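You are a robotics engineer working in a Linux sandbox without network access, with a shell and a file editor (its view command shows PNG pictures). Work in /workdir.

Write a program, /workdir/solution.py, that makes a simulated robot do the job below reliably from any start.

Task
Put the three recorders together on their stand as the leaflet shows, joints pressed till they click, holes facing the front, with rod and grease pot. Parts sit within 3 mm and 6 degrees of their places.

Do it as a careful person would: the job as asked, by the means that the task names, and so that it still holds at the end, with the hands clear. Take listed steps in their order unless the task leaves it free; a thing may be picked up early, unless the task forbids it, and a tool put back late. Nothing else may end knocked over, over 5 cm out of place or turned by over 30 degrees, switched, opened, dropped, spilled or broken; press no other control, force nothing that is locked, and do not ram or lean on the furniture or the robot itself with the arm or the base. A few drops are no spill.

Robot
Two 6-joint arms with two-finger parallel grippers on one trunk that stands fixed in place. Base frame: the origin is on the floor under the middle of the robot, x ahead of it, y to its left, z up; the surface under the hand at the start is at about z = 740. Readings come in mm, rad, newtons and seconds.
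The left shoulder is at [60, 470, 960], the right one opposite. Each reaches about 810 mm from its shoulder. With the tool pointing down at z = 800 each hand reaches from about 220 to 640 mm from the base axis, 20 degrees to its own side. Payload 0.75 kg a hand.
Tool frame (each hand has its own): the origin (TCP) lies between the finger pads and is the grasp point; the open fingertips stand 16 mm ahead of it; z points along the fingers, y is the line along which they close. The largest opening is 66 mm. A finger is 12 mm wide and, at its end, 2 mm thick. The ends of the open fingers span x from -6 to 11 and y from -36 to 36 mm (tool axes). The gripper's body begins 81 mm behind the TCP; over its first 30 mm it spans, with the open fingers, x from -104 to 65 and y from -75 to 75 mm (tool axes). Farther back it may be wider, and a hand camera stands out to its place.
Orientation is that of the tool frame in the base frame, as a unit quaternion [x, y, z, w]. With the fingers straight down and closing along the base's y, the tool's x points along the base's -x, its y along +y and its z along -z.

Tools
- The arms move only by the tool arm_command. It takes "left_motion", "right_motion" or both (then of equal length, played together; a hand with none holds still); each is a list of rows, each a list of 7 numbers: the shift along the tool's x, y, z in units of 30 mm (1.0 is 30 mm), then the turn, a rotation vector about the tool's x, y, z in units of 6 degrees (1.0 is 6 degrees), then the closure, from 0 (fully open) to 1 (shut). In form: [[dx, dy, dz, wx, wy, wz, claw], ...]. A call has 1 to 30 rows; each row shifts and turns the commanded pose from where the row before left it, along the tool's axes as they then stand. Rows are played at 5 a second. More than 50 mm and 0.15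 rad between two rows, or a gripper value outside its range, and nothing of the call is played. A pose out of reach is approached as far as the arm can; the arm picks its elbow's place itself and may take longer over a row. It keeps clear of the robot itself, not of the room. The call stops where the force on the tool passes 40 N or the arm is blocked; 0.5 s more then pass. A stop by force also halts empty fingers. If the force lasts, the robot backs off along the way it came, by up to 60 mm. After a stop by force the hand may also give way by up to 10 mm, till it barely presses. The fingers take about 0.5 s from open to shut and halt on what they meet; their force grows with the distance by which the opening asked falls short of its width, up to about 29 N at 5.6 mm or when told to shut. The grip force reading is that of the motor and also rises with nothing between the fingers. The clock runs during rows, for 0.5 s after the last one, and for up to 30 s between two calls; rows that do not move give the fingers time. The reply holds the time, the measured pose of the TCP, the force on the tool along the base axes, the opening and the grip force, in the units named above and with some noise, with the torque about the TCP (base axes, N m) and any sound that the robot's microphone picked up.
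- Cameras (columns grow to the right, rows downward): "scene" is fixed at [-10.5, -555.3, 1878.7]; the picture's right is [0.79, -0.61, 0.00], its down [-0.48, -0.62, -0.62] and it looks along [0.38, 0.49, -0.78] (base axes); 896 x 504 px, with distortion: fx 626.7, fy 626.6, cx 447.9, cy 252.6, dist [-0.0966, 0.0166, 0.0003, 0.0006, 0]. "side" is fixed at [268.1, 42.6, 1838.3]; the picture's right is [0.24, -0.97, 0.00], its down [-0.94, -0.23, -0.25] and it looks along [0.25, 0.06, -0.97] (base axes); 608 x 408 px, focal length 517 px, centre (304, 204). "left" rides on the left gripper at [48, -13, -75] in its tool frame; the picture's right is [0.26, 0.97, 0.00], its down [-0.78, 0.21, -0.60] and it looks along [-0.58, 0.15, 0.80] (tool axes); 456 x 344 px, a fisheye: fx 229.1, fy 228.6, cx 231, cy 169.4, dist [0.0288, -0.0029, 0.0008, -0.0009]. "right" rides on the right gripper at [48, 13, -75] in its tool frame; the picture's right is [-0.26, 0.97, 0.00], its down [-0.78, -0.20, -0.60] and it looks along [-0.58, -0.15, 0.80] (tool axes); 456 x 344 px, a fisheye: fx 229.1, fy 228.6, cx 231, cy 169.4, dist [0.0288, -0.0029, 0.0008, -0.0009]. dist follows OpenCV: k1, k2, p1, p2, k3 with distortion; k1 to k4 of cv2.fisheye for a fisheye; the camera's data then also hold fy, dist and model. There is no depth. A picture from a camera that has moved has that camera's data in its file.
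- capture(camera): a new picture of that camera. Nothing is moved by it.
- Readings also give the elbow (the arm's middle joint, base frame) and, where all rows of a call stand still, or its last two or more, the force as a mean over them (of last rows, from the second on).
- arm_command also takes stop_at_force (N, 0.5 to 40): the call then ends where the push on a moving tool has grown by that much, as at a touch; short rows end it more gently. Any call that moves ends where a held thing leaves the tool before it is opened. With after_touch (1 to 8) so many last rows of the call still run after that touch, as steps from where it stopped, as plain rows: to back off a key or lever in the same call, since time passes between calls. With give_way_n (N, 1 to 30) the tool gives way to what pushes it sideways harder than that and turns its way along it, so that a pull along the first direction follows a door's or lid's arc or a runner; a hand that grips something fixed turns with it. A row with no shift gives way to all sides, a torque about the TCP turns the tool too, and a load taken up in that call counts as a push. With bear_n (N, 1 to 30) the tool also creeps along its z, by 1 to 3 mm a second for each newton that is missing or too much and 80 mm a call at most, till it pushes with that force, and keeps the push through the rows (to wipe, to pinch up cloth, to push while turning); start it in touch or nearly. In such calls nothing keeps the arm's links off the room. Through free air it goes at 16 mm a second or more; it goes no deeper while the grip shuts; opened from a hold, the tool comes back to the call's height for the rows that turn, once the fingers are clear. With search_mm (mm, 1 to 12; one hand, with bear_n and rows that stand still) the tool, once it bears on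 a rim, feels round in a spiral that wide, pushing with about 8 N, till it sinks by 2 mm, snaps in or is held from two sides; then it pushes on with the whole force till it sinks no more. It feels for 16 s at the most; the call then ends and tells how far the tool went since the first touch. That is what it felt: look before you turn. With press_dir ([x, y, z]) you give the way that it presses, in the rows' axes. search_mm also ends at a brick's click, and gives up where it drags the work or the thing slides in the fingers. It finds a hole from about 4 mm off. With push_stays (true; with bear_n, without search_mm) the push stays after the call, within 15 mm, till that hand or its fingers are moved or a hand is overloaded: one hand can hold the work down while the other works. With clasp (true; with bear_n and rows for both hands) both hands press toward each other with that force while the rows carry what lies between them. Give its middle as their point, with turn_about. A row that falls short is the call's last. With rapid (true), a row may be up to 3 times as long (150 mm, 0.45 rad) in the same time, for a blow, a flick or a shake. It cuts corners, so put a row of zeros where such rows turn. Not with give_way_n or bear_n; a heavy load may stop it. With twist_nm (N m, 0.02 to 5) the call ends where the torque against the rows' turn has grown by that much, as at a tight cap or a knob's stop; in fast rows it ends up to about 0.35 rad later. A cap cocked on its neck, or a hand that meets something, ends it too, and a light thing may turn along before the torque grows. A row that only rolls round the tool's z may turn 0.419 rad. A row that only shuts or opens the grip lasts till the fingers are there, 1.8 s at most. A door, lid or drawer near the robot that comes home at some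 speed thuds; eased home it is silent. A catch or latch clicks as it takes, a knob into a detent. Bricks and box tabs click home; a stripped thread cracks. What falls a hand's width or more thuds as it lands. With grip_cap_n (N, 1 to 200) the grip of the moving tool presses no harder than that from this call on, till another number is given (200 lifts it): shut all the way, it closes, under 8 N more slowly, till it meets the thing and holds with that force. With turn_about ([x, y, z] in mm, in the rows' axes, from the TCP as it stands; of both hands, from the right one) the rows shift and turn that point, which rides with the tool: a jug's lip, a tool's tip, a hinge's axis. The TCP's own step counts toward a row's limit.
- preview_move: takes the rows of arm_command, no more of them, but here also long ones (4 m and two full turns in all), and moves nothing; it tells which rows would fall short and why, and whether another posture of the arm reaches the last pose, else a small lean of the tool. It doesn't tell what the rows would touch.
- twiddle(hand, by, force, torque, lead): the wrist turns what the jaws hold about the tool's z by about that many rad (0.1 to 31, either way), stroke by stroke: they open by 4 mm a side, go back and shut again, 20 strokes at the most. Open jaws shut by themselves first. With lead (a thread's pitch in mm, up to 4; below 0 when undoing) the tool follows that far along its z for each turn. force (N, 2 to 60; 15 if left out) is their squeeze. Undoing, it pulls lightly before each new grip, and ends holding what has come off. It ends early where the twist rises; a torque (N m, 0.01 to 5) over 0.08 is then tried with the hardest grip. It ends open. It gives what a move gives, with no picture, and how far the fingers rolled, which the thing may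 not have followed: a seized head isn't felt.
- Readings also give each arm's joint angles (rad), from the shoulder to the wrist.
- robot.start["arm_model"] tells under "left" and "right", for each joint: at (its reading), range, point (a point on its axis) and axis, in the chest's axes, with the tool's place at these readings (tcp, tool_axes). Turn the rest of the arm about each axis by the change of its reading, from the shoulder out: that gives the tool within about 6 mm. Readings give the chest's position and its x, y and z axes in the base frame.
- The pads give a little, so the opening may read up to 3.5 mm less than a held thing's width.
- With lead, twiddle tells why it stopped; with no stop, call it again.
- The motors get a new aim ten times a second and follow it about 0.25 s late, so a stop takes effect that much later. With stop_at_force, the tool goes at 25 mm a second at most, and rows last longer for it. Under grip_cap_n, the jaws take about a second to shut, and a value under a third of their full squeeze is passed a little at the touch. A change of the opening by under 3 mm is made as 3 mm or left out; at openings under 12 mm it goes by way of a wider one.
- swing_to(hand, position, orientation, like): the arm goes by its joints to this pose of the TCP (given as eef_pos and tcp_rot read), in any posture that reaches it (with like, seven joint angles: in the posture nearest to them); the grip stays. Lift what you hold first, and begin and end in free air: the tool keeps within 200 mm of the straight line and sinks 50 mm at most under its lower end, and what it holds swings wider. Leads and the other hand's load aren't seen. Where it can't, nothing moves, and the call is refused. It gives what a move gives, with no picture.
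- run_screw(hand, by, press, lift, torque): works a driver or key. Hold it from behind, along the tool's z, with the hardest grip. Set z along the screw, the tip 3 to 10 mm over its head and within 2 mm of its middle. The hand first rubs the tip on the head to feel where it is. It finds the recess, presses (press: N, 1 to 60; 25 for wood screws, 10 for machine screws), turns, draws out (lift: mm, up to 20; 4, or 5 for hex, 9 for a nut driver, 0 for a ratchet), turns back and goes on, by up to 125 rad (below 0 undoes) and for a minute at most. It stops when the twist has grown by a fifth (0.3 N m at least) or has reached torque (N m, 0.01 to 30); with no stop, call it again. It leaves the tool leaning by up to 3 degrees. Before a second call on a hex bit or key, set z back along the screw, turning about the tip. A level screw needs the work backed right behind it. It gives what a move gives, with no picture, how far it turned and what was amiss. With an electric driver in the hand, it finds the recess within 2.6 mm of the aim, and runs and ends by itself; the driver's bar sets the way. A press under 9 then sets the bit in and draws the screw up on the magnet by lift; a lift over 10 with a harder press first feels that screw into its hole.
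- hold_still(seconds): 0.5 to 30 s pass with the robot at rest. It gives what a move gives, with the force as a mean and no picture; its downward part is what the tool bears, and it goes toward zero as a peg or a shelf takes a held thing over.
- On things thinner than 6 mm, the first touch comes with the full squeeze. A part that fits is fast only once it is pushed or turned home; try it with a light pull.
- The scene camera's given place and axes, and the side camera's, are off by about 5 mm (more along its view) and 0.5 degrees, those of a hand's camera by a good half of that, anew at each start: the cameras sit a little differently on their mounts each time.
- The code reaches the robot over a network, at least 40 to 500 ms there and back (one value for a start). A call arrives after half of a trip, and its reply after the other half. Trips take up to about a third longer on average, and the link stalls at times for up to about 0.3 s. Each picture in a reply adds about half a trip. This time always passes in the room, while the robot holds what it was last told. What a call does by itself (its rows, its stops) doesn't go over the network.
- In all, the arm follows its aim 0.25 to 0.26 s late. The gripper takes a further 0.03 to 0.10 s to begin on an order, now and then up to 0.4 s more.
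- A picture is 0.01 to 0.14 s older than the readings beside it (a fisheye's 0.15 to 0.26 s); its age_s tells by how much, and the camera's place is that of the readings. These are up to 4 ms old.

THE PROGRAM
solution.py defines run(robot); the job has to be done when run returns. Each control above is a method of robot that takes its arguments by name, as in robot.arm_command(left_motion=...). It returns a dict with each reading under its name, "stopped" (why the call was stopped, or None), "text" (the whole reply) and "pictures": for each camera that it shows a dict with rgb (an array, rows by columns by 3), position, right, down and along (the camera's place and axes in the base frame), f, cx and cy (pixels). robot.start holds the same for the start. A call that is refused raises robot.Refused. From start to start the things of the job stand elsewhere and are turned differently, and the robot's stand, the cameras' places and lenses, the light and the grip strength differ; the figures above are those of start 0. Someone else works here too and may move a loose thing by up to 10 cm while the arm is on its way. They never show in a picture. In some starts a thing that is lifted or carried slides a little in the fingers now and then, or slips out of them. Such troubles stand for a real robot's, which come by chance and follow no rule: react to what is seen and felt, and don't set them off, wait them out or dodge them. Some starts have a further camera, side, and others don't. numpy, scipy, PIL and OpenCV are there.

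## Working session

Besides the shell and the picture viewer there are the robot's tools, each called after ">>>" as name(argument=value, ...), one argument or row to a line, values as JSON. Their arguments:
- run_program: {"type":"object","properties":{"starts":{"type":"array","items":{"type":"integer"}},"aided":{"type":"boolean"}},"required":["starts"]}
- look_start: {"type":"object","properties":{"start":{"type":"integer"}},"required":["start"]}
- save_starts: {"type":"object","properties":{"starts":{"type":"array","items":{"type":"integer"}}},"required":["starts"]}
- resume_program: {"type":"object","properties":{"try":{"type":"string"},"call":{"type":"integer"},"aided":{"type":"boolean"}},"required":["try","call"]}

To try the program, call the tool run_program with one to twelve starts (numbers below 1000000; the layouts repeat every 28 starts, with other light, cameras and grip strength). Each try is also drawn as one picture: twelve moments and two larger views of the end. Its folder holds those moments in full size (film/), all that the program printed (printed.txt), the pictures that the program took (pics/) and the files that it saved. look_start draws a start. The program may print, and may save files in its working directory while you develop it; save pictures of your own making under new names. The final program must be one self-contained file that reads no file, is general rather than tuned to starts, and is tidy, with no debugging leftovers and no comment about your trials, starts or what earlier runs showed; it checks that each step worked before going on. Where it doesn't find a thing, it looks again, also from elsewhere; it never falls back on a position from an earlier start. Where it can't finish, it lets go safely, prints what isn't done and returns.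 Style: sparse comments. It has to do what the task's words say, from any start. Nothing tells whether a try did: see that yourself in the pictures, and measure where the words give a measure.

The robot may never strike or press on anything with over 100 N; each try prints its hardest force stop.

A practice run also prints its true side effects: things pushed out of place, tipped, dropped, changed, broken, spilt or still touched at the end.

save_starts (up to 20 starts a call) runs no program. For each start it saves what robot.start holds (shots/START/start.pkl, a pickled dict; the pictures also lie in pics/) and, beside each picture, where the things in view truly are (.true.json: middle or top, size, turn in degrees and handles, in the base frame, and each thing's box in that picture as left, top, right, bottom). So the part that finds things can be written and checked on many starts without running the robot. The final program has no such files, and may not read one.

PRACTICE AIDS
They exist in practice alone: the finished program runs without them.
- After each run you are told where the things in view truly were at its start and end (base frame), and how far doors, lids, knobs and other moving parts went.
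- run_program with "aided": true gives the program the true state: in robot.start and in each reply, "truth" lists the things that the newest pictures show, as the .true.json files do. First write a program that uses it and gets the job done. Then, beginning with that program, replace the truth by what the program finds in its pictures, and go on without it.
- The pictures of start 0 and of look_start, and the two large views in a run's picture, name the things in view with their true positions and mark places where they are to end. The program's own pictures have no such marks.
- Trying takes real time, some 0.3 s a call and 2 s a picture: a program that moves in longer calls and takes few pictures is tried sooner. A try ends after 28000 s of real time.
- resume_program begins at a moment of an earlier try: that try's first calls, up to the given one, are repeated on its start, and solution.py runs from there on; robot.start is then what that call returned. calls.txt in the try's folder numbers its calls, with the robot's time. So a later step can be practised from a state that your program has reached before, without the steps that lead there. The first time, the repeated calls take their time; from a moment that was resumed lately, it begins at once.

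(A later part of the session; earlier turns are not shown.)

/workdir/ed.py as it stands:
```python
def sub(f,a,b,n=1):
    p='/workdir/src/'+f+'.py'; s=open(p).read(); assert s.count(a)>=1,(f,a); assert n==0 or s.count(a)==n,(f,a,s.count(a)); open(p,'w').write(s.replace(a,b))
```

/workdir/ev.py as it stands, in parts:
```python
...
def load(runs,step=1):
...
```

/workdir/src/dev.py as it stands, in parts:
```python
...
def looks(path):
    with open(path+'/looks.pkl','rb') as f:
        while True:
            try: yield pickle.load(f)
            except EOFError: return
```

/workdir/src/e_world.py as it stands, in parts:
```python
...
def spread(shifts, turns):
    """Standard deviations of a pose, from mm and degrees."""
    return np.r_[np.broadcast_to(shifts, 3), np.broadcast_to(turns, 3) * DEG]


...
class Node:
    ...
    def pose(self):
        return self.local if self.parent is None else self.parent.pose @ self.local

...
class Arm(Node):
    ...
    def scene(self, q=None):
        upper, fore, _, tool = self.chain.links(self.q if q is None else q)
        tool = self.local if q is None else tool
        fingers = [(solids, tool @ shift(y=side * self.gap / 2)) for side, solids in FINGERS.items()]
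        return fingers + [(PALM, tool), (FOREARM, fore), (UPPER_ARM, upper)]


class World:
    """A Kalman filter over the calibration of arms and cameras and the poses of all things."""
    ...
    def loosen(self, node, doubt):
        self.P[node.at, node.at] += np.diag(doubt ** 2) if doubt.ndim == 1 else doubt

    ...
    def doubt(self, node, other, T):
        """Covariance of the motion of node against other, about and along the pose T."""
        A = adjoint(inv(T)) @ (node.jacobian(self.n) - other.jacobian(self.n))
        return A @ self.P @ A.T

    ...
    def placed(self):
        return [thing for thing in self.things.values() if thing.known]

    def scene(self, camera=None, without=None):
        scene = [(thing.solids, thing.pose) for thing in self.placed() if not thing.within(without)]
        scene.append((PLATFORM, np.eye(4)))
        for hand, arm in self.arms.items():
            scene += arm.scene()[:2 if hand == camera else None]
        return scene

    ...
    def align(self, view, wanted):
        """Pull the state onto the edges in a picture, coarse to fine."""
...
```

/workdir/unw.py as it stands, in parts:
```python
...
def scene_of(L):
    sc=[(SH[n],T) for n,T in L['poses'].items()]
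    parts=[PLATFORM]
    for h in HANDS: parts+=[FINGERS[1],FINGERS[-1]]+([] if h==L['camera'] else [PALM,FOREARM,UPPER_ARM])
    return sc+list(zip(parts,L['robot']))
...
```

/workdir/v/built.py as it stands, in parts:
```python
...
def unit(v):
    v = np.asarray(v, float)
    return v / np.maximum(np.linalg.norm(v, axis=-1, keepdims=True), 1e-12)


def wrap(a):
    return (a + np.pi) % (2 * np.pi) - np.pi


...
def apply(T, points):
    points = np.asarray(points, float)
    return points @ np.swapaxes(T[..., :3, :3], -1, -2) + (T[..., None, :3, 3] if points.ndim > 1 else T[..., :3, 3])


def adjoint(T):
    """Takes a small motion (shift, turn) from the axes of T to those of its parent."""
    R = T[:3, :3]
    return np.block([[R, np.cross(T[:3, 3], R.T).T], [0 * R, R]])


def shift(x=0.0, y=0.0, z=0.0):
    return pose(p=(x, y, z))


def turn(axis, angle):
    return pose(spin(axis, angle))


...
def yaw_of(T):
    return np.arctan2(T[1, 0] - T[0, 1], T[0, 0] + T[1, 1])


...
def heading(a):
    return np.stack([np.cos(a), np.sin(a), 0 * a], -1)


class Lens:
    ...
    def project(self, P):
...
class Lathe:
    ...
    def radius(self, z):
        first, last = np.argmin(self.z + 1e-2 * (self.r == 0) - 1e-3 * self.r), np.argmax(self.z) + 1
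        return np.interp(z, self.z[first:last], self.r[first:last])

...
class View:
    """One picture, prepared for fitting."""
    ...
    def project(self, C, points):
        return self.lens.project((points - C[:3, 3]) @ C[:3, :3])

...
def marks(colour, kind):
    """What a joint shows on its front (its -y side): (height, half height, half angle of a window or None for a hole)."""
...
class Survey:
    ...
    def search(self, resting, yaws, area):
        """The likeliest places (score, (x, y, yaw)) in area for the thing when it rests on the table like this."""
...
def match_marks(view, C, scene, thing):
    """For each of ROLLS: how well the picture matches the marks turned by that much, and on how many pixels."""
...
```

View /workdir/v/a.png

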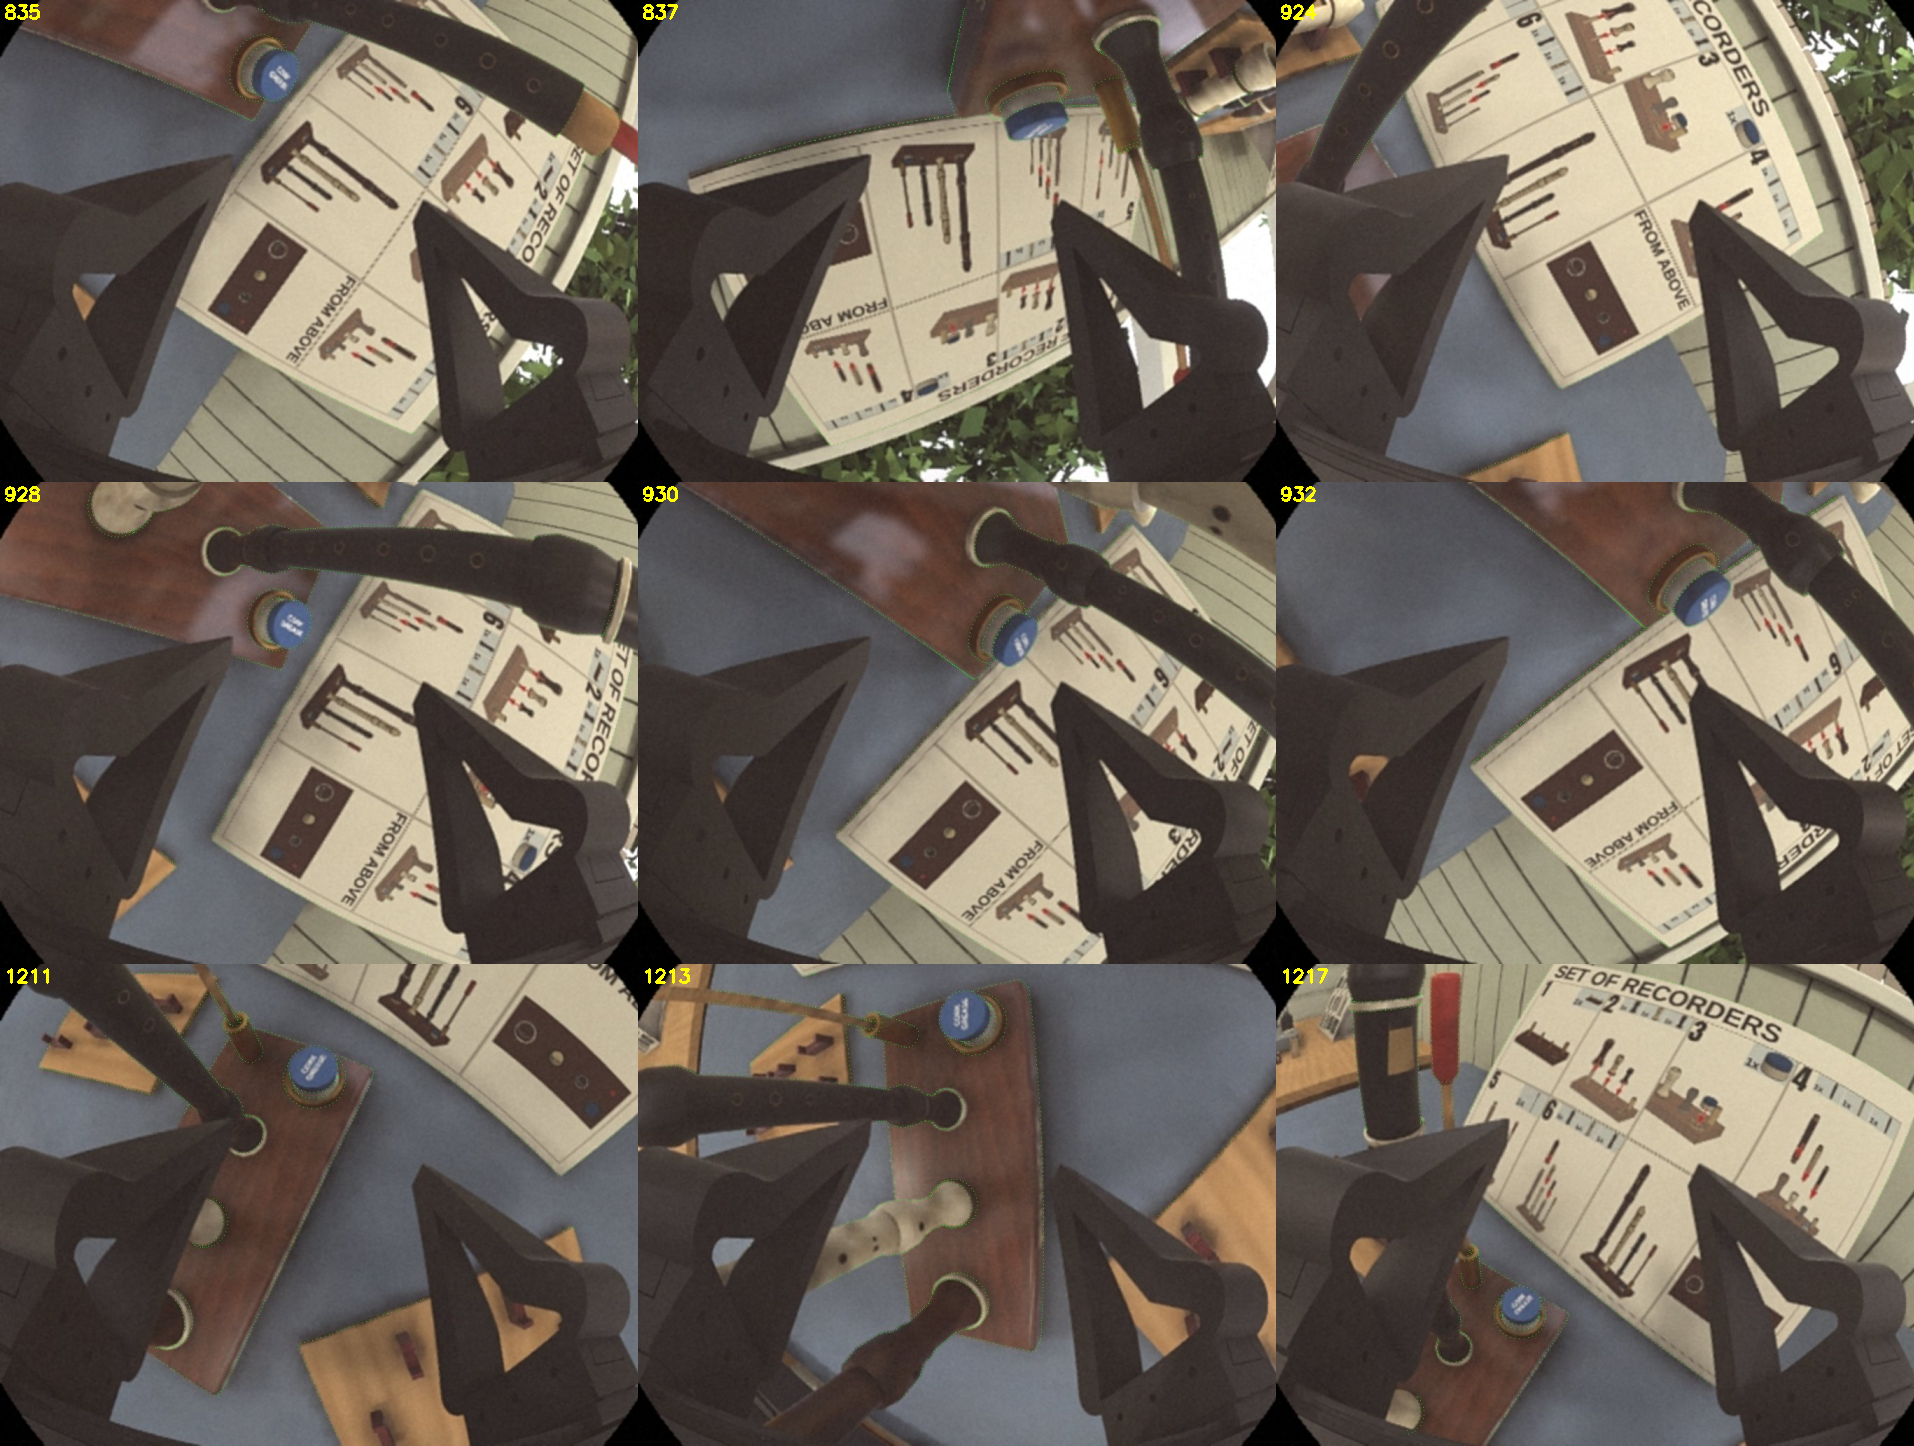

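```bash
cd /workdir; sed -n '/^class Edges/,$p' src/c_solid.py | head -90; sed -n '1,30p' unw.py; sed -n '/^def marks/,/^def /p' src/d_parts.py src/f_find.py; ls -d runs/*/looks.pkl | wc -l; du -sh runs; df -h /workdir | tail -1
```

```text
class Edges:
    """Points on the visible outlines of a scene, each with the paints expected across it."""

    def __init__(self, view, C, scene, wanted, spacing=5.0):
        eye = C[:3, 3]
        parts = [(np.zeros((0, 3)), np.zeros((0, 3)), np.zeros(0, int))]
        for k in wanted:
            solids, T = scene[k]
            for solid in solids:
                p, t = solid.outline((eye - T[:3, 3]) @ T[:3, :3], spacing / view.lens.f[0])
                parts.append((apply(T, p), t @ T[:3, :3].T, np.full(len(p), k)))
        points, tangents, owner = (np.concatenate(c) for c in zip(*parts))
        pixels = view.project(C, points)
        keep = view.inside(pixels) & ((points - eye) @ C[:3, 2] > 10)
        points, tangents, owner, pixels = points[keep], tangents[keep], owner[keep], pixels[keep]
        along = unit(view.project(C, points + 0.1 * tangents) - pixels)
        normals = np.c_[-along[:, 1], along[:, 0]]
        ray = unit(points - eye)
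        side = view.rays(C, pixels + normals) - ray
        rays = unit(ray[:, None] + np.r_[ACROSS, 0][:, None] * side[:, None]).reshape(-1, 3)
        depth, paint, met = (a.reshape(-1, len(ACROSS) + 1) for a in cast(scene, eye, rays))
        far = np.linalg.norm(points - eye, axis=1)
        keep = (met[:, 3:5] == owner[:, None]).any(1) & (depth[:, -1] > far - 0.7)
        depth, paint, met = depth[:, :-1], paint[:, :-1], met[:, :-1]
        contrast = np.linalg.norm(tones(PALETTE[paint[:, 3]]) - tones(PALETTE[paint[:, 4]]), axis=1)
        keep &= (contrast > 0.2) & (paint < PAINT["felt"]).all(1)
        keep &= ((met == owner[:, None]) | (depth > far[:, None] * 0.9 - 5)).all(1)
        self.points, self.pixels, self.normals = points[keep], pixels[keep], normals[keep]
        self.owner, self.paint = owner[keep], paint[keep]
        self.outward = ((met[:, 3] == owner) * 1.0 - (met[:, 4] == owner))[keep]

    def peaks(self, view, reach):
        """Shifts of the edges found along the normals, and how like the expected edge each is."""
        along = self.normals[:, ::-1] * (1, -1)
        line = self.pixels[:, None] + np.arange(-reach - 5.5, reach + 6)[:, None] * self.normals[:, None]
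        profile = sum(sample(view.rgb, line + k * along[:, None]) for k in (-1.2, 0, 1.2)) / 3
        beyond = sample(view.rgb, self.pixels[:, None] + 4.5 * np.sign(ACROSS)[:, None] * self.normals[:, None])
        unmodelled = (self.paint == PAINT["other"])[..., None]
        lit, backlit = (match_edge(profile, np.where(unmodelled, beyond, palette[self.paint])) for palette in PALETTES)
        fraction, likeness = np.where(backlit[1] > lit[1], backlit, lit)
        return np.arange(-reach, reach + 1) + fraction, likeness

    def motion(self, view, C):
        """Pixel motion of each point per unit of its own motion in the room (n x 2 x 3)."""
        return np.stack([(view.project(C, self.points + 0.05 * e) - self.pixels) / 0.05 for e in np.eye(3)], -1)
import sys; sys.path.insert(0,'src')
from dev import *
SH=shapes()
def scene_of(L):
    sc=[(SH[n],T) for n,T in L['poses'].items()]
    parts=[PLATFORM]
    for h in HANDS: parts+=[FINGERS[1],FINGERS[-1]]+([] if h==L['camera'] else [PALM,FOREARM,UPPER_ARM])
    return sc+list(zip(parts,L['robot']))
def unwrap(L,name,mm=0.25,span=75):
    v=View(L['camera'],L['picture']); T=L['poses'][name]; s=SH[name][0]; C=L['C']
    first,last=np.argmin(s.z+1e-2*(s.r==0)-1e-3*s.r),np.argmax(s.z)+1
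    z=np.arange(1,s.z.max()-1,mm); r=np.interp(z,s.z[first:last],s.r[first:last])
    a=(np.arange(-span,span,1.0)-90)*DEG
    P=apply(T,(heading(a)[None]*r[:,None,None]+z[:,None,None]*EZ).reshape(-1,3))
    px=v.project(C,P); d=cast(scene_of(L),C[:3,3],unit(P-C[:3,3]))[0]
    ok=(d>np.linalg.norm(P-C[:3,3],axis=1)-1)&v.inside(px,1)
    e=apply(inv(T),C[:3,3])
    return sample(v.rgb,px.reshape(len(z),-1,2)),ok.reshape(len(z),-1),z,e
def stretch(im,ok):
    lo,hi=np.percentile(im[ok],[1,95]); return (np.clip((im-lo)/(hi-lo+1e-6)*200+20,0,255)*ok[...,None]).astype(np.uint8),lo,hi
def marks(colour, kind):
    """What a joint shows on its front (its -y side): (height, half height, half angle of a window or None for a hole)."""
    k, n = SCALES[colour]
    if kind == "head":
        return [(100.5 * n, 12.4 * n, 26 * DEG)]
    if kind == "foot":
        return [(83.7 * n, 2.5 * k, None)]
    holes = ((0.265, 2.2), (0.407, 2.5), (0.586, 2.3), (0.733, 2.8), (0.874, 2.1))
    return [(LOW_TENON * k + 190 * n * s, r * k, None) for s, r in holes]


def rod_shape():
32
5.3G	runs
/dev/vda        252G  7.3G   74G   9% /
```

```bash
cd /workdir; export OMP_NUM_THREADS=1 OPENBLAS_NUM_THREADS=1; cat > lf.py <<'E'
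"""Roll readings with the shared pose and with a fit to the one picture."""
from unw import *
import glob
start=pickle.load(open('shots/0/start.pkl','rb'))
def mini(L):
    W=World(start); W.P[:]=0
    for n,t in W.things.items(): t.parent=None; t.local=L['poses'].get(n)
    W.things={n:W.things[n] for n in L['poses']}
    c=W.cameras[L['camera']]; c.parent=None; c.local=L['C']
    rest=scene_of(L)[len(L['poses']):]
    W.scene=lambda camera=None,without=None:[(t.solids,t.pose) for t in W.placed()]+rest
    W.nodes=[c,*W.things.values()]
    return W
def read(v,L,W,t,true):
    like,px=match_marks(v,L['C'],W.scene(),t)
    near=abs(wrap(ROLLS-true))<20*DEG; like=like*(px>0.5*px[near].max())
    k=np.flatnonzero(near)[like[near].argmax()]; a,b,c=like[[k-1,k,(k+1)%180]]
    if min(a,c)<=0 or b<max(a,c): return np.nan,b,px[k]
    return wrap(ROLLS[k]+(a-c)/(a-2*b+c-1e-9)*DEG-true)/DEG,b,px[k]
def variants(W,v,t):
    T0=t.local; z=np.mean([m[0] for m in marks(t.colour,t.kind)]); A=adjoint(shift(z=z))
    for s in ((0.6,0.6,0.6),(1.2,1.0,1.0)):
        W.P[:]=0; t.local=T0; W.loosen(t,A@np.diag(spread((s[0],s[0],s[1]),(s[2],s[2],0))**2)@A.T)
        tot,info,sup=W.align(v,{t}); P=np.linalg.solve(np.eye(W.n)+W.P@info,W.P); W.P=P
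        x,y,_=apply(inv(t.pose),W.cameras[v.camera].pose[:3,3]); ac=unit(np.array([-y,x]))
        lat=np.sqrt(ac@W.doubt(t,W.cameras[v.camera],t.pose@shift(z=z))[:2,:2]@ac)
        yield sup.get(t,(0,0)),lat,ac@(apply(inv(T0)@t.local,EZ*z))[:2]
    t.local=T0
if __name__=='__main__':
  out=[]
  for r in sum([sorted(glob.glob('runs/'+a+'*')) for a in sys.argv[2:]],[]):
    if not os.path.exists(r+'/looks.pkl'): continue
    for L in looks(r):
      if L['camera'] not in HANDS: continue
      W=None
      for n in L['seen']:
        tr=L['truth'].get(n)
        if n.split()[0] not in SCALES or tr is None or L['poses'][n][2,2]<0.99: continue
        if W is None: W=mini(L); v=View(L['camera'],L['picture'])
        t=W.things[n]; g=0
        if 'stand' in L['poses'] and 'stand' in L['truth']: g=wrap(yaw_of(L['poses']['stand'])-L['truth']['stand']['yaw']*DEG)
        t.local=t.local@turn(2,tr['yaw']*DEG+g*(abs(g)<0.04)-yaw_of(t.local))
        e=read(v,L,W,t,0)
        if e[2]<80: continue
        x,y,z=apply(inv(t.pose),L['C'][:3,3]); zm=np.mean([m[0] for m in marks(t.colour,t.kind)])
        at=v.project(L['C'],apply(t.pose,EZ*zm)[None])[0]
        row=dict(run=r[5:],n=L['n'],name=n,held=n in L['held'],az=np.arctan2(x,-y)/DEG,el=np.arctan2(z-zm,np.hypot(x,y))/DEG,at=at,reads=[e],fits=[])
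        for f in variants(W,v,t): row['fits'].append(f); row['reads'].append(read(v,L,W,t,0))
        out.append(row)
    print(r,len(out),flush=True)
  pickle.dump(out,open(sys.argv[1],'wb'))
E
(timeout 560 python3 lf.py v/lf1.pkl 032 030 025_start63 025_start66 > v/o1.txt 2>&1 &  timeout 560 python3 lf.py v/lf2.pkl 025_start7 024 022 > v/o2.txt 2>&1; wait); cat v/o1.txt v/o2.txt
```

```text
runs/032_start49 112
runs/032_start60 258
runs/030_start60 364
runs/025_start63 493
runs/025_start66 599
runs/025_start70 123
runs/025_start75 190
runs/024_start30 314
runs/024_start34 447
runs/024_start45 525
runs/022_start21 625
runs/022_start8 678
```

```bash
cd /workdir; cat > lfs.py <<'E'
import pickle,sys,numpy as np
R=sum([pickle.load(open(f,'rb')) for f in sys.argv[1:]],[])
for name in sorted({r['name'] for r in R}):
    S=[r for r in R if r['name']==name]; line='%-13s %3d'%(name,len(S))
    for v in range(len(S[0]['reads'])):
        a=np.array([r['reads'][v] for r in S]); ok=np.isfinite(a[:,0])&(np.clip(25*(a[:,1]-0.5),-3,12)*np.minimum(a[:,2]/100,1)>=3)
        e=np.abs(a[ok,0]); line+=' | n %3d rms %.2f med %.2f >3.5: %2d max %4.1f'%(ok.sum(),np.sqrt((e**2).mean()),np.median(e),(e>3.5).sum(),e.max())
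    print(line)
for r in R:
    if any(abs(e[0])>3.5 and e[1]>0.62 for e in r['reads']): print(r['run'],r['n'],r['name'],'H' if r['held'] else '','az %.0f el %.0f'%(r['az'],r['el']),np.round(r['at']),' '.join('%.1f/%.2f/%.0f'%e for e in r['reads']),' '.join('[%d %.1f lat %.2f d %.2f]'%(*f[0],f[1],f[2]) for f in r['fits']))
E
python3 lfs.py v/lf1.pkl v/lf2.pkl
```

```text
black foot    111 | n  70 rms 0.86 med 0.53 >3.5:  0 max  2.4 | n  76 rms 0.81 med 0.54 >3.5:  0 max  1.8 | n  73 rms 0.79 med 0.57 >3.5:  0 max  1.7
black head    119 | n  87 rms 1.42 med 0.91 >3.5:  1 max  5.7 | n  87 rms 1.30 med 0.69 >3.5:  3 max  5.7 | n  88 rms 1.33 med 0.73 >3.5:  3 max  5.7
black middle  193 | n 106 rms 1.58 med 0.98 >3.5:  4 max  4.0 | n 107 rms 1.52 med 0.79 >3.5:  3 max  4.1 | n 107 rms 1.58 med 0.85 >3.5:  4 max  4.3
brown foot    169 | n 123 rms 1.55 med 0.83 >3.5:  5 max  4.6 | n 126 rms 1.43 med 0.78 >3.5:  0 max  3.5 | n 125 rms 1.44 med 0.78 >3.5:  0 max  3.5
brown head     72 | n  57 rms 1.48 med 1.05 >3.5:  0 max  3.5 | n  54 rms 1.72 med 0.94 >3.5:  3 max  5.3 | n  54 rms 1.81 med 0.96 >3.5:  3 max  6.0
brown middle  198 | n 150 rms 1.69 med 0.84 >3.5: 10 max  5.4 | n 144 rms 1.63 med 0.88 >3.5:  8 max  4.5 | n 145 rms 1.58 med 0.85 >3.5:  6 max  4.8
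cream foot    103 | n  93 rms 0.97 med 0.63 >3.5:  0 max  2.7 | n  92 rms 0.98 med 0.59 >3.5:  0 max  3.2 | n  92 rms 1.11 med 0.56 >3.5:  1 max  5.3
cream head     94 | n  71 rms 1.41 med 0.91 >3.5:  0 max  3.5 | n  71 rms 1.18 med 0.65 >3.5:  1 max  4.6 | n  71 rms 1.22 med 0.66 >3.5:  1 max  5.0
cream middle  218 | n 191 rms 1.17 med 0.81 >3.5:  1 max  3.7 | n 191 rms 1.21 med 0.67 >3.5:  5 max  4.8 | n 191 rms 1.28 med 0.65 >3.5:  5 max  5.9
032_start49 239 brown foot  az -49 el 30 [186. -18.] 4.2/0.84/198 2.6/0.85/206 2.5/0.84/205 [123 0.9 lat 0.21 d 0.23] [121 0.9 lat 0.24 d 0.28]
032_start49 448 cream middle  az -20 el -27 [170. 154.] 2.6/0.95/242 3.7/0.96/238 3.8/0.96/237 [22 0.6 lat 0.23 d -0.10] [22 0.6 lat 0.24 d -0.10]
032_start49 733 black middle  az -29 el 21 [194. 131.] 3.7/0.79/291 2.3/0.80/297 2.2/0.81/297 [66 1.0 lat 0.17 d 0.17] [66 1.0 lat 0.17 d 0.18]
032_start49 738 black middle  az -34 el 26 [188.  14.] 3.5/0.75/115 2.9/0.75/118 2.8/0.74/118 [45 1.0 lat 0.20 d 0.08] [45 1.0 lat 0.21 d 0.08]
032_start49 758 brown middle  az -28 el -3 [192.  83.] 5.4/0.94/101 4.2/0.94/104 3.3/0.94/104 [19 0.9 lat 0.46 d 0.20] [19 0.9 lat 0.63 d 0.37]
032_start49 760 brown middle  az -28 el -3 [186.  85.] 5.3/0.95/108 3.9/0.95/111 3.1/0.95/111 [19 1.0 lat 0.45 d 0.25] [19 1.0 lat 0.62 d 0.42]
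032_start49 900 brown head  az 21 el -58 [188. 284.] 1.1/0.87/283 -3.8/0.85/268 -6.0/0.85/268 [129 0.6 lat 0.21 d 1.08] [128 0.6 lat 0.22 d 1.68]
032_start60 656 cream middle  az -31 el -18 [227. 254.] 2.5/0.95/238 4.8/0.94/232 5.9/0.94/226 [46 0.4 lat 0.34 d -0.33] [39 0.5 lat 0.41 d -0.49]
032_start60 728 black middle  az -39 el 49 [87. 84.] 2.8/0.70/334 4.1/0.69/334 3.9/0.66/334 [70 0.9 lat 0.16 d -0.15] [70 0.9 lat 0.16 d -0.15]
032_start60 837 black middle  az 26 el -24 [406. 223.] -4.0/0.77/91 -3.6/0.77/91 -3.5/0.76/90 [34 1.0 lat 0.27 d -0.10] [34 1.0 lat 0.32 d -0.14]
032_start60 1025 black head  az -35 el 16 [282. 105.] -5.7/0.83/178 -5.7/0.83/178 -5.7/0.83/177 [59 0.9 lat 0.24 d 0.00] [59 0.9 lat 0.25 d 0.01]
032_start60 1084 cream head  az -33 el -21 [279.  36.] -2.3/0.88/122 -4.6/0.87/124 -5.0/0.87/126 [55 0.9 lat 0.29 d 0.37] [55 0.9 lat 0.33 d 0.45]
030_start60 283 brown foot  az -37 el 1 [326. 197.] 3.8/0.66/144 1.4/0.61/144 0.5/0.57/149 [83 0.9 lat 0.25 d 0.40] [83 0.9 lat 0.27 d 0.55]
025_start63 475 cream middle  az -22 el 1 [309. 197.] 1.9/0.94/327 4.0/0.92/322 5.0/0.90/323 [45 0.8 lat 0.22 d -0.52] [45 0.8 lat 0.23 d -0.77]
025_start63 519 black middle  az 19 el 12 [145. 247.] -3.7/0.66/405 -1.8/0.64/410 -1.7/0.64/410 [67 1.0 lat 0.17 d -0.28] [67 1.0 lat 0.17 d -0.30]
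025_start63 581 brown middle  az 43 el -3 [303. 208.] -3.7/0.83/404 -2.9/0.82/420 -2.7/0.82/420 [164 0.9 lat 0.16 d -0.10] [164 0.9 lat 0.16 d -0.11]
025_start63 697 brown middle  az 39 el -38 [296. 216.] -3.8/0.71/192 -4.1/0.64/190 -4.8/0.48/188 [102 0.7 lat 0.18 d -0.00] [102 0.7 lat 0.18 d -0.01]
025_start63 697 black middle  az -25 el -5 [124.  28.] 1.8/0.80/237 4.0/0.81/232 4.3/0.81/232 [42 0.8 lat 0.18 d -0.27] [42 0.8 lat 0.18 d -0.34]
025_start63 708 brown middle  az -40 el -24 [227. 121.] 4.1/0.73/607 3.5/0.73/607 3.7/0.72/605 [128 0.5 lat 0.16 d 0.11] [129 0.6 lat 0.17 d 0.11]
025_start63 721 brown middle  az -39 el -25 [224. 123.] 3.9/0.67/633 4.3/0.68/612 4.2/0.69/610 [130 0.5 lat 0.16 d -0.06] [130 0.5 lat 0.17 d -0.04]
025_start63 726 brown head  az 21 el -65 [187. 278.] -9.6/0.53/215 -5.3/0.69/224 -4.7/0.74/227 [145 0.6 lat 0.20 d -0.31] [147 0.6 lat 0.21 d -0.32]
025_start63 739 cream middle  az -40 el 15 [145.   1.] 3.5/0.91/178 4.4/0.90/178 4.6/0.89/178 [38 0.7 lat 0.24 d -0.21] [38 0.7 lat 0.28 d -0.28]
025_start66 514 cream foot  az 45 el -3 [347. 126.] -2.3/0.81/113 -3.2/0.78/109 -5.3/0.76/105 [72 0.7 lat 0.31 d 0.15] [80 0.6 lat 0.36 d 0.43]
025_start66 561 brown middle  az 36 el -8 [332. 179.] -3.6/0.81/286 -3.7/0.81/285 -3.7/0.82/285 [112 0.5 lat 0.18 d 0.02] [112 0.5 lat 0.20 d -0.01]
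025_start66 680 brown head  az -26 el -58 [181. 313.] -3.3/0.74/337 -3.8/0.74/338 -3.6/0.72/336 [126 0.6 lat 0.20 d 0.13] [126 0.6 lat 0.21 d 0.12]
025_start70 413 brown foot  az -46 el 44 [238. 102.] 4.6/0.84/104 3.5/0.85/104 3.2/0.84/104 [169 0.8 lat 0.18 d 0.18] [171 0.8 lat 0.18 d 0.21]
025_start70 849 brown middle  az 47 el -37 [195. 332.] 5.2/0.86/159 4.1/0.84/154 4.0/0.84/154 [67 0.7 lat 0.23 d -0.14] [67 0.7 lat 0.25 d -0.18]
025_start70 857 brown middle  az 35 el 37 [309. 189.] -4.8/0.79/488 -2.6/0.80/489 -2.0/0.81/489 [17 1.0 lat 0.31 d -0.43] [17 0.9 lat 0.37 d -0.54]
025_start75 50 brown foot  az -45 el -20 [335.  -8.] 4.2/0.76/379 3.5/0.77/378 2.9/0.76/391 [54 0.9 lat 0.20 d 0.11] [54 0.9 lat 0.23 d 0.17]
024_start30 375 cream middle H az 26 el 8 [359.  92.] 3.7/0.94/376 2.3/0.95/370 1.7/0.94/370 [38 0.9 lat 0.48 d 0.18] [38 0.9 lat 0.81 d 0.31]
024_start30 690 black head  az 38 el 5 [197. 261.] 3.0/0.89/179 4.3/0.90/179 4.5/0.90/179 [65 1.0 lat 0.24 d -0.17] [65 1.0 lat 0.26 d -0.20]
024_start30 719 black head  az 22 el -5 [204. 315.] 2.4/0.88/167 3.6/0.88/169 3.6/0.89/169 [54 0.8 lat 0.26 d -0.17] [55 0.8 lat 0.29 d -0.17]
024_start34 159 brown foot H az -21 el -25 [256. 243.] 4.0/0.66/418 2.8/0.65/424 2.8/0.66/424 [180 0.7 lat 0.18 d 0.22] [180 0.7 lat 0.18 d 0.23]
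024_start34 557 cream middle  az 48 el 6 [469.  50.] -2.5/0.72/121 -3.5/0.70/116 -3.5/0.70/116 [89 0.9 lat 0.20 d 0.16] [87 0.9 lat 0.21 d 0.16]
024_start34 619 brown middle  az 37 el -1 [361.  81.] -3.7/0.84/476 -3.7/0.83/476 -3.5/0.79/478 [85 0.9 lat 0.16 d 0.02] [86 0.9 lat 0.17 d 0.04]
024_start34 675 black middle  az -22 el -10 [122.  47.] 2.3/0.83/386 3.4/0.83/379 3.9/0.83/377 [54 0.8 lat 0.17 d -0.12] [55 0.8 lat 0.17 d -0.15]
024_start34 735 brown middle  az 41 el -16 [315. 197.] -2.5/0.81/385 -4.5/0.83/372 -4.8/0.82/371 [112 0.8 lat 0.17 d 0.53] [112 0.8 lat 0.17 d 0.58]
```

```bash
cd /workdir; cat > lfr.py <<'E'
import pickle,sys,numpy as np
R=sum([pickle.load(open(f,'rb')) for f in sys.argv[1:]],[])
for name in sorted({r['name'] for r in R}):
  line='%-13s'%name
  for v in (0,1):
    S=[r for r in R if r['name']==name and np.isfinite(r['reads'][v][0]) and r['reads'][v][1]>0.6 and r['reads'][v][2]>100]
    e=np.array([r['reads'][v][0] for r in S]); az=np.radians([r['az'] for r in S]); X=np.c_[np.ones(len(S)),np.tan(az)]
    c=np.linalg.lstsq(X,e,rcond=None)[0]; res=e-X@c
    line+=' | n %3d c0 %5.2f slope %5.2f (h/r %.3f) rms %.2f -> %.2f max %.1f'%(len(S),*c,-np.radians(c[1]),np.sqrt((e**2).mean()),res.std(),abs(res).max())
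  print(line)
  print('      ',' '.join('%d:%.1f±%.1f(%d)'%(a,e[m].mean(),e[m].std(),m.sum()) for a in range(-45,50,15) for m in [abs(np.degrees(az)-a)<=7.5] if m.sum()>1))
E
python3 lfr.py v/lf1.pkl v/lf2.pkl; sed -n '/^def mark_templates/,/^def match_marks/p' src/f_find.py
```

```text
black foot    | n  67 c0  0.05 slope -1.46 (h/r 0.025) rms 0.84 -> 0.69 max 2.0 | n  73 c0  0.07 slope -1.58 (h/r 0.028) rms 0.82 -> 0.64 max 2.1
       -30:0.9±0.6(9) -15:0.7±0.7(18) 0:-0.2±0.7(22) 15:-0.3±0.5(20) 30:-0.3±0.7(3)
black head    | n  87 c0  0.36 slope -0.05 (h/r 0.001) rms 1.42 -> 1.37 max 6.1 | n  87 c0  0.28 slope  0.18 (h/r -0.003) rms 1.30 -> 1.28 max 5.8
       -30:0.3±1.5(29) -15:0.5±0.7(19) 0:0.0±0.6(21) 15:-0.4±1.3(15) 30:2.1±0.5(2)
black middle  | n 113 c0  0.04 slope -3.28 (h/r 0.057) rms 1.54 -> 0.92 max 2.7 | n 114 c0  0.15 slope -3.29 (h/r 0.057) rms 1.54 -> 0.88 max 2.4
       -45:2.5±1.2(4) -30:2.0±0.8(25) -15:1.2±1.2(31) 0:0.0±0.7(37) 15:-0.8±0.8(15) 30:-0.7±0.7(2)
brown foot    | n 111 c0  0.12 slope -1.84 (h/r 0.032) rms 1.58 -> 1.21 max 4.3 | n 112 c0 -0.04 slope -1.78 (h/r 0.031) rms 1.41 -> 1.00 max 4.2
       -45:1.1±2.2(7) -30:1.1±0.9(9) -15:0.7±0.9(22) 0:0.2±0.8(24) 15:-0.7±0.8(17) 30:-1.0±0.7(19) 45:-2.1±0.8(14)
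brown head    | n  57 c0 -0.15 slope  0.62 (h/r -0.011) rms 1.48 -> 1.46 max 3.8 | n  54 c0 -0.38 slope -1.26 (h/r 0.022) rms 1.72 -> 1.65 max 4.4
       -30:-1.2±1.5(7) -15:1.2±1.3(11) 0:-0.2±1.0(19) 15:-1.3±1.6(15) 30:0.1±2.7(2)
brown middle  | n 149 c0  0.21 slope -2.22 (h/r 0.039) rms 1.66 -> 1.31 max 7.3 | n 145 c0  0.24 slope -2.29 (h/r 0.040) rms 1.58 -> 1.19 max 6.2
       -45:2.6±1.1(5) -30:1.2±1.4(18) -15:0.7±0.8(34) 0:0.4±0.8(39) 15:-0.0±1.2(16) 30:-1.6±1.2(21) 45:-1.6±2.1(12)
cream foot    | n  72 c0  0.17 slope -0.79 (h/r 0.014) rms 0.94 -> 0.83 max 2.6 | n  71 c0  0.24 slope -0.78 (h/r 0.014) rms 1.04 -> 0.92 max 2.7
       -45:1.4±1.2(3) -30:0.9±0.6(11) -15:0.4±0.9(16) 0:0.1±0.7(20) 15:-0.0±0.6(9) 30:-0.8±0.6(4) 45:0.0±1.7(7)
cream head    | n  70 c0 -0.09 slope  0.77 (h/r -0.013) rms 1.39 -> 1.37 max 3.5 | n  69 c0 -0.02 slope  1.28 (h/r -0.022) rms 1.17 -> 1.11 max 3.7
       -30:-1.0±1.7(8) -15:0.0±1.1(16) 0:-0.0±0.9(28) 15:0.1±1.0(13) 30:0.7±1.2(4)
cream middle  | n 185 c0  0.26 slope -1.24 (h/r 0.022) rms 1.18 -> 0.96 max 4.0 | n 185 c0  0.24 slope -1.29 (h/r 0.023) rms 1.22 -> 1.01 max 3.9
       -45:1.2±1.3(13) -30:1.0±1.1(34) -15:0.7±1.0(44) 0:0.2±0.8(48) 15:-0.3±0.6(27) 30:-0.5±1.1(13) 45:-0.4±2.0(6)
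def mark_templates(colour, half, angle, u, v, blur):
    """A hole or window as it may look, over the surface offsets u (round) and v (along)."""
    body = PALETTE[PAINT[colour]]
    if angle is None:
        rho = np.hypot(u, v)[..., None] / half
        looks = [((0.8, 1.3), 1), ((0.8, 1.0), 0)] if colour != "cream" else [((0.3, 1.0), 0)]
        canvases = [body * np.where(rho < 1, a, np.where(rho < 1.33, b * np.array([1.06, 1, 0.94]) ** warm, 1)) for (a, b), warm in looks]
    else:
        window = (np.abs(v) < half) & (np.abs(u) < angle * (1 - 0.09 * v / half))
        slot = (v >= half) & (v < 1.5 * half) & (np.abs(u) < 0.78 * angle)
        canvases = [np.where(window[..., None], PALETTE[PAINT["cork"]], np.where(slot[..., None], PALETTE[PAINT["dark"]], body))]
    return np.array([cv2.GaussianBlur(c.astype(np.float32), (0, 0), blur[0], sigmaY=blur[1]) for c in canvases])


def shades(rgb):
    return tones(rgb) * (1, 0.35, 0.2)


def warmth(rgb):
    """Red against blue: a white highlight leaves that as it is."""
    return rgb[..., :1].astype(np.float32) - rgb[..., 2:]


def relief(patches):
    """Patches (..., rows, columns, tones) without the streaks and bands of plain shading."""
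    patches = patches - patches.mean(-2, keepdims=True)
    patches = patches - patches.mean(-3, keepdims=True)
    saddle = np.outer(*(np.linspace(-1, 1, n) for n in patches.shape[-3:-1]))[..., None]
    return patches - saddle * (patches * saddle).sum((-3, -2), keepdims=True) / (saddle ** 2).sum()


def correlate(strip, templates):
    """How well the best of the templates matches at each place along a strip."""
    windows = relief(np.moveaxis(np.lib.stride_tricks.sliding_window_view(strip, templates.shape[2], 1), (1, 2), (0, 3)))
    templates = relief(templates)
    energy = np.outer((templates ** 2).sum((1, 2, 3)), (windows ** 2).sum((1, 2, 3)) + 1e-9)
    return (np.einsum("nrck,trck->tn", windows, templates) / np.sqrt(energy)).max(0)


def match_marks(view, C, scene, thing):
```

```bash
cd /workdir; export OMP_NUM_THREADS=1 OPENBLAS_NUM_THREADS=1; python3 - <<'E'
from ed import sub
sub('f_find','''        r, distance = thing.solids[0].radius(z), np.linalg.norm((x, y, eye_z - z))
''','''        proud = 0.0 if angle else 0.2 if thing.colour == "cream" else 0.5
        r, distance = thing.solids[0].radius(z) + proud, np.linalg.norm((x, y, eye_z - z))
''')
sub('f_find','''heading(ahead * 2 * DEG - np.pi / 2) * thing.solids[0].radius(heights) + heights * EZ)''','''heading(ahead * 2 * DEG - np.pi / 2) * (thing.solids[0].radius(heights) + proud) + heights * EZ)''')
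import re,glob
d={'middle':[],'head':[]}
for f in sorted(glob.glob('runs/0[23]*/dev.txt')):
    last={}
    for l in open(f):
        if 'swivel' in l: last.pop(l.split()[1],None)
        if '== checkpoint' in l:
            w=l.split(); m=re.search(r'\[(\w+) foot .*? yaw \S+/(\S+?)\]',l)
            if m and w[2]==m[1]:
                if w[3] in d and w[2] in last: d[w[3]].append(round((float(m[2])-last[w[2]]+180)%360-180))
                last[w[2]]=float(m[2])
from collections import Counter
for k,v in d.items(): print(k,sorted(Counter(v).items()))
E
sed -i 's/for s in ((0.6,0.6,0.6),(1.2,1.0,1.0))/for s in ((0.4,0.4,0.4),)/' lf.py
(timeout 560 python3 lf.py v/lf1.pkl 032 030 025_start63 025_start66 > v/o1.txt 2>&1 &  timeout 560 python3 lf.py v/lf2.pkl 025_start7 024 022 > v/o2.txt 2>&1; wait); python3 lfr.py v/lf1.pkl v/lf2.pkl | grep slope;  python3 lfs.py v/lf1.pkl v/lf2.pkl
```

```text
middle [(-2, 1), (-1, 3), (0, 34), (1, 7), (2, 1), (5, 1), (8, 1), (22, 1)]
head [(0, 40), (1, 2)]
black foot    | n  53 c0  0.11 slope  1.15 (h/r -0.020) rms 0.74 -> 0.65 max 2.3 | n  55 c0 -0.02 slope  1.23 (h/r -0.021) rms 0.65 -> 0.55 max 1.9
black head    | n  87 c0  0.36 slope -0.05 (h/r 0.001) rms 1.42 -> 1.37 max 6.1 | n  87 c0  0.27 slope  0.10 (h/r -0.002) rms 1.27 -> 1.24 max 5.9
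black middle  | n 114 c0  0.16 slope  0.61 (h/r -0.011) rms 0.94 -> 0.91 max 2.7 | n 109 c0  0.13 slope  0.21 (h/r -0.004) rms 0.83 -> 0.82 max 1.9
brown foot    | n 116 c0  0.22 slope -0.06 (h/r 0.001) rms 1.01 -> 0.98 max 3.2 | n 116 c0  0.11 slope  0.02 (h/r -0.000) rms 0.85 -> 0.85 max 3.1
brown head    | n  57 c0 -0.15 slope  0.62 (h/r -0.011) rms 1.48 -> 1.46 max 3.8 | n  54 c0 -0.36 slope -1.04 (h/r 0.018) rms 1.68 -> 1.62 max 4.9
brown middle  | n 149 c0  0.22 slope  0.06 (h/r -0.001) rms 1.23 -> 1.21 max 7.1 | n 150 c0  0.23 slope  0.11 (h/r -0.002) rms 1.14 -> 1.11 max 5.9
cream foot    | n  73 c0  0.10 slope  0.18 (h/r -0.003) rms 0.75 -> 0.74 max 1.8 | n  74 c0  0.17 slope  0.14 (h/r -0.003) rms 0.77 -> 0.75 max 2.2
cream head    | n  70 c0 -0.09 slope  0.77 (h/r -0.013) rms 1.39 -> 1.37 max 3.5 | n  70 c0 -0.03 slope  1.07 (h/r -0.019) rms 1.12 -> 1.07 max 3.2
cream middle  | n 191 c0  0.18 slope -0.30 (h/r 0.005) rms 1.04 -> 1.00 max 4.6 | n 192 c0  0.17 slope -0.30 (h/r 0.005) rms 1.00 -> 0.97 max 4.0
black foot    109 | n  61 rms 0.68 med 0.48 >3.5:  0 max  1.6 | n  60 rms 0.68 med 0.41 >3.5:  0 max  2.0
black head    119 | n  87 rms 1.42 med 0.91 >3.5:  1 max  5.7 | n  87 rms 1.27 med 0.72 >3.5:  2 max  5.7
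black middle  192 | n  96 rms 0.93 med 0.46 >3.5:  0 max  3.1 | n 101 rms 0.89 med 0.56 >3.5:  0 max  3.0
brown foot    179 | n 133 rms 1.03 med 0.61 >3.5:  0 max  2.9 | n 131 rms 0.87 med 0.54 >3.5:  0 max  2.9
brown head     72 | n  57 rms 1.48 med 1.05 >3.5:  0 max  3.5 | n  54 rms 1.68 med 0.93 >3.5:  2 max  5.7
brown middle  201 | n 145 rms 1.25 med 0.69 >3.5:  3 max  7.4 | n 146 rms 1.13 med 0.58 >3.5:  1 max  6.3
cream foot    100 | n  90 rms 0.76 med 0.57 >3.5:  0 max  2.0 | n  90 rms 0.73 med 0.53 >3.5:  0 max  2.6
cream head     94 | n  71 rms 1.41 med 0.91 >3.5:  0 max  3.5 | n  71 rms 1.13 med 0.75 >3.5:  1 max  3.9
cream middle  223 | n 196 rms 0.97 med 0.62 >3.5:  1 max  4.2 | n 199 rms 1.00 med 0.52 >3.5:  1 max  4.2
032_start49 758 brown middle  az -28 el -3 [192.  83.] 3.9/0.94/103 3.2/0.94/103 [19 0.9 lat 0.35 d 0.12]
032_start49 760 brown middle  az -28 el -3 [186.  85.] 3.9/0.95/110 3.1/0.95/110 [19 1.0 lat 0.34 d 0.16]
032_start60 1025 black head  az -35 el 16 [282. 105.] -5.7/0.83/178 -5.7/0.83/178 [59 0.9 lat 0.22 d 0.01]
032_start60 1084 cream head  az -33 el -21 [279.  36.] -2.3/0.88/122 -3.9/0.87/124 [55 0.9 lat 0.25 d 0.29]
025_start63 726 brown head  az 21 el -65 [187. 278.] -9.6/0.53/215 -5.7/0.66/225 [145 0.6 lat 0.19 d -0.31]
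025_start66 537 cream middle  az 49 el 10 [469.  29.] -4.7/0.62/113 -4.2/0.65/113 [73 0.8 lat 0.22 d -0.02]
025_start66 680 brown head  az -26 el -58 [181. 313.] -3.3/0.74/337 -3.9/0.74/338 [126 0.6 lat 0.18 d 0.14]
025_start70 849 brown middle  az 47 el -37 [195. 332.] 7.4/0.85/170 6.3/0.86/165 [67 0.7 lat 0.21 d -0.09]
024_start30 375 cream middle H az 26 el 8 [359.  92.] 4.2/0.95/383 3.1/0.95/383 [38 0.9 lat 0.33 d 0.14]
024_start30 690 black head  az 38 el 5 [197. 261.] 3.0/0.89/179 4.0/0.89/179 [65 1.0 lat 0.21 d -0.13]
```

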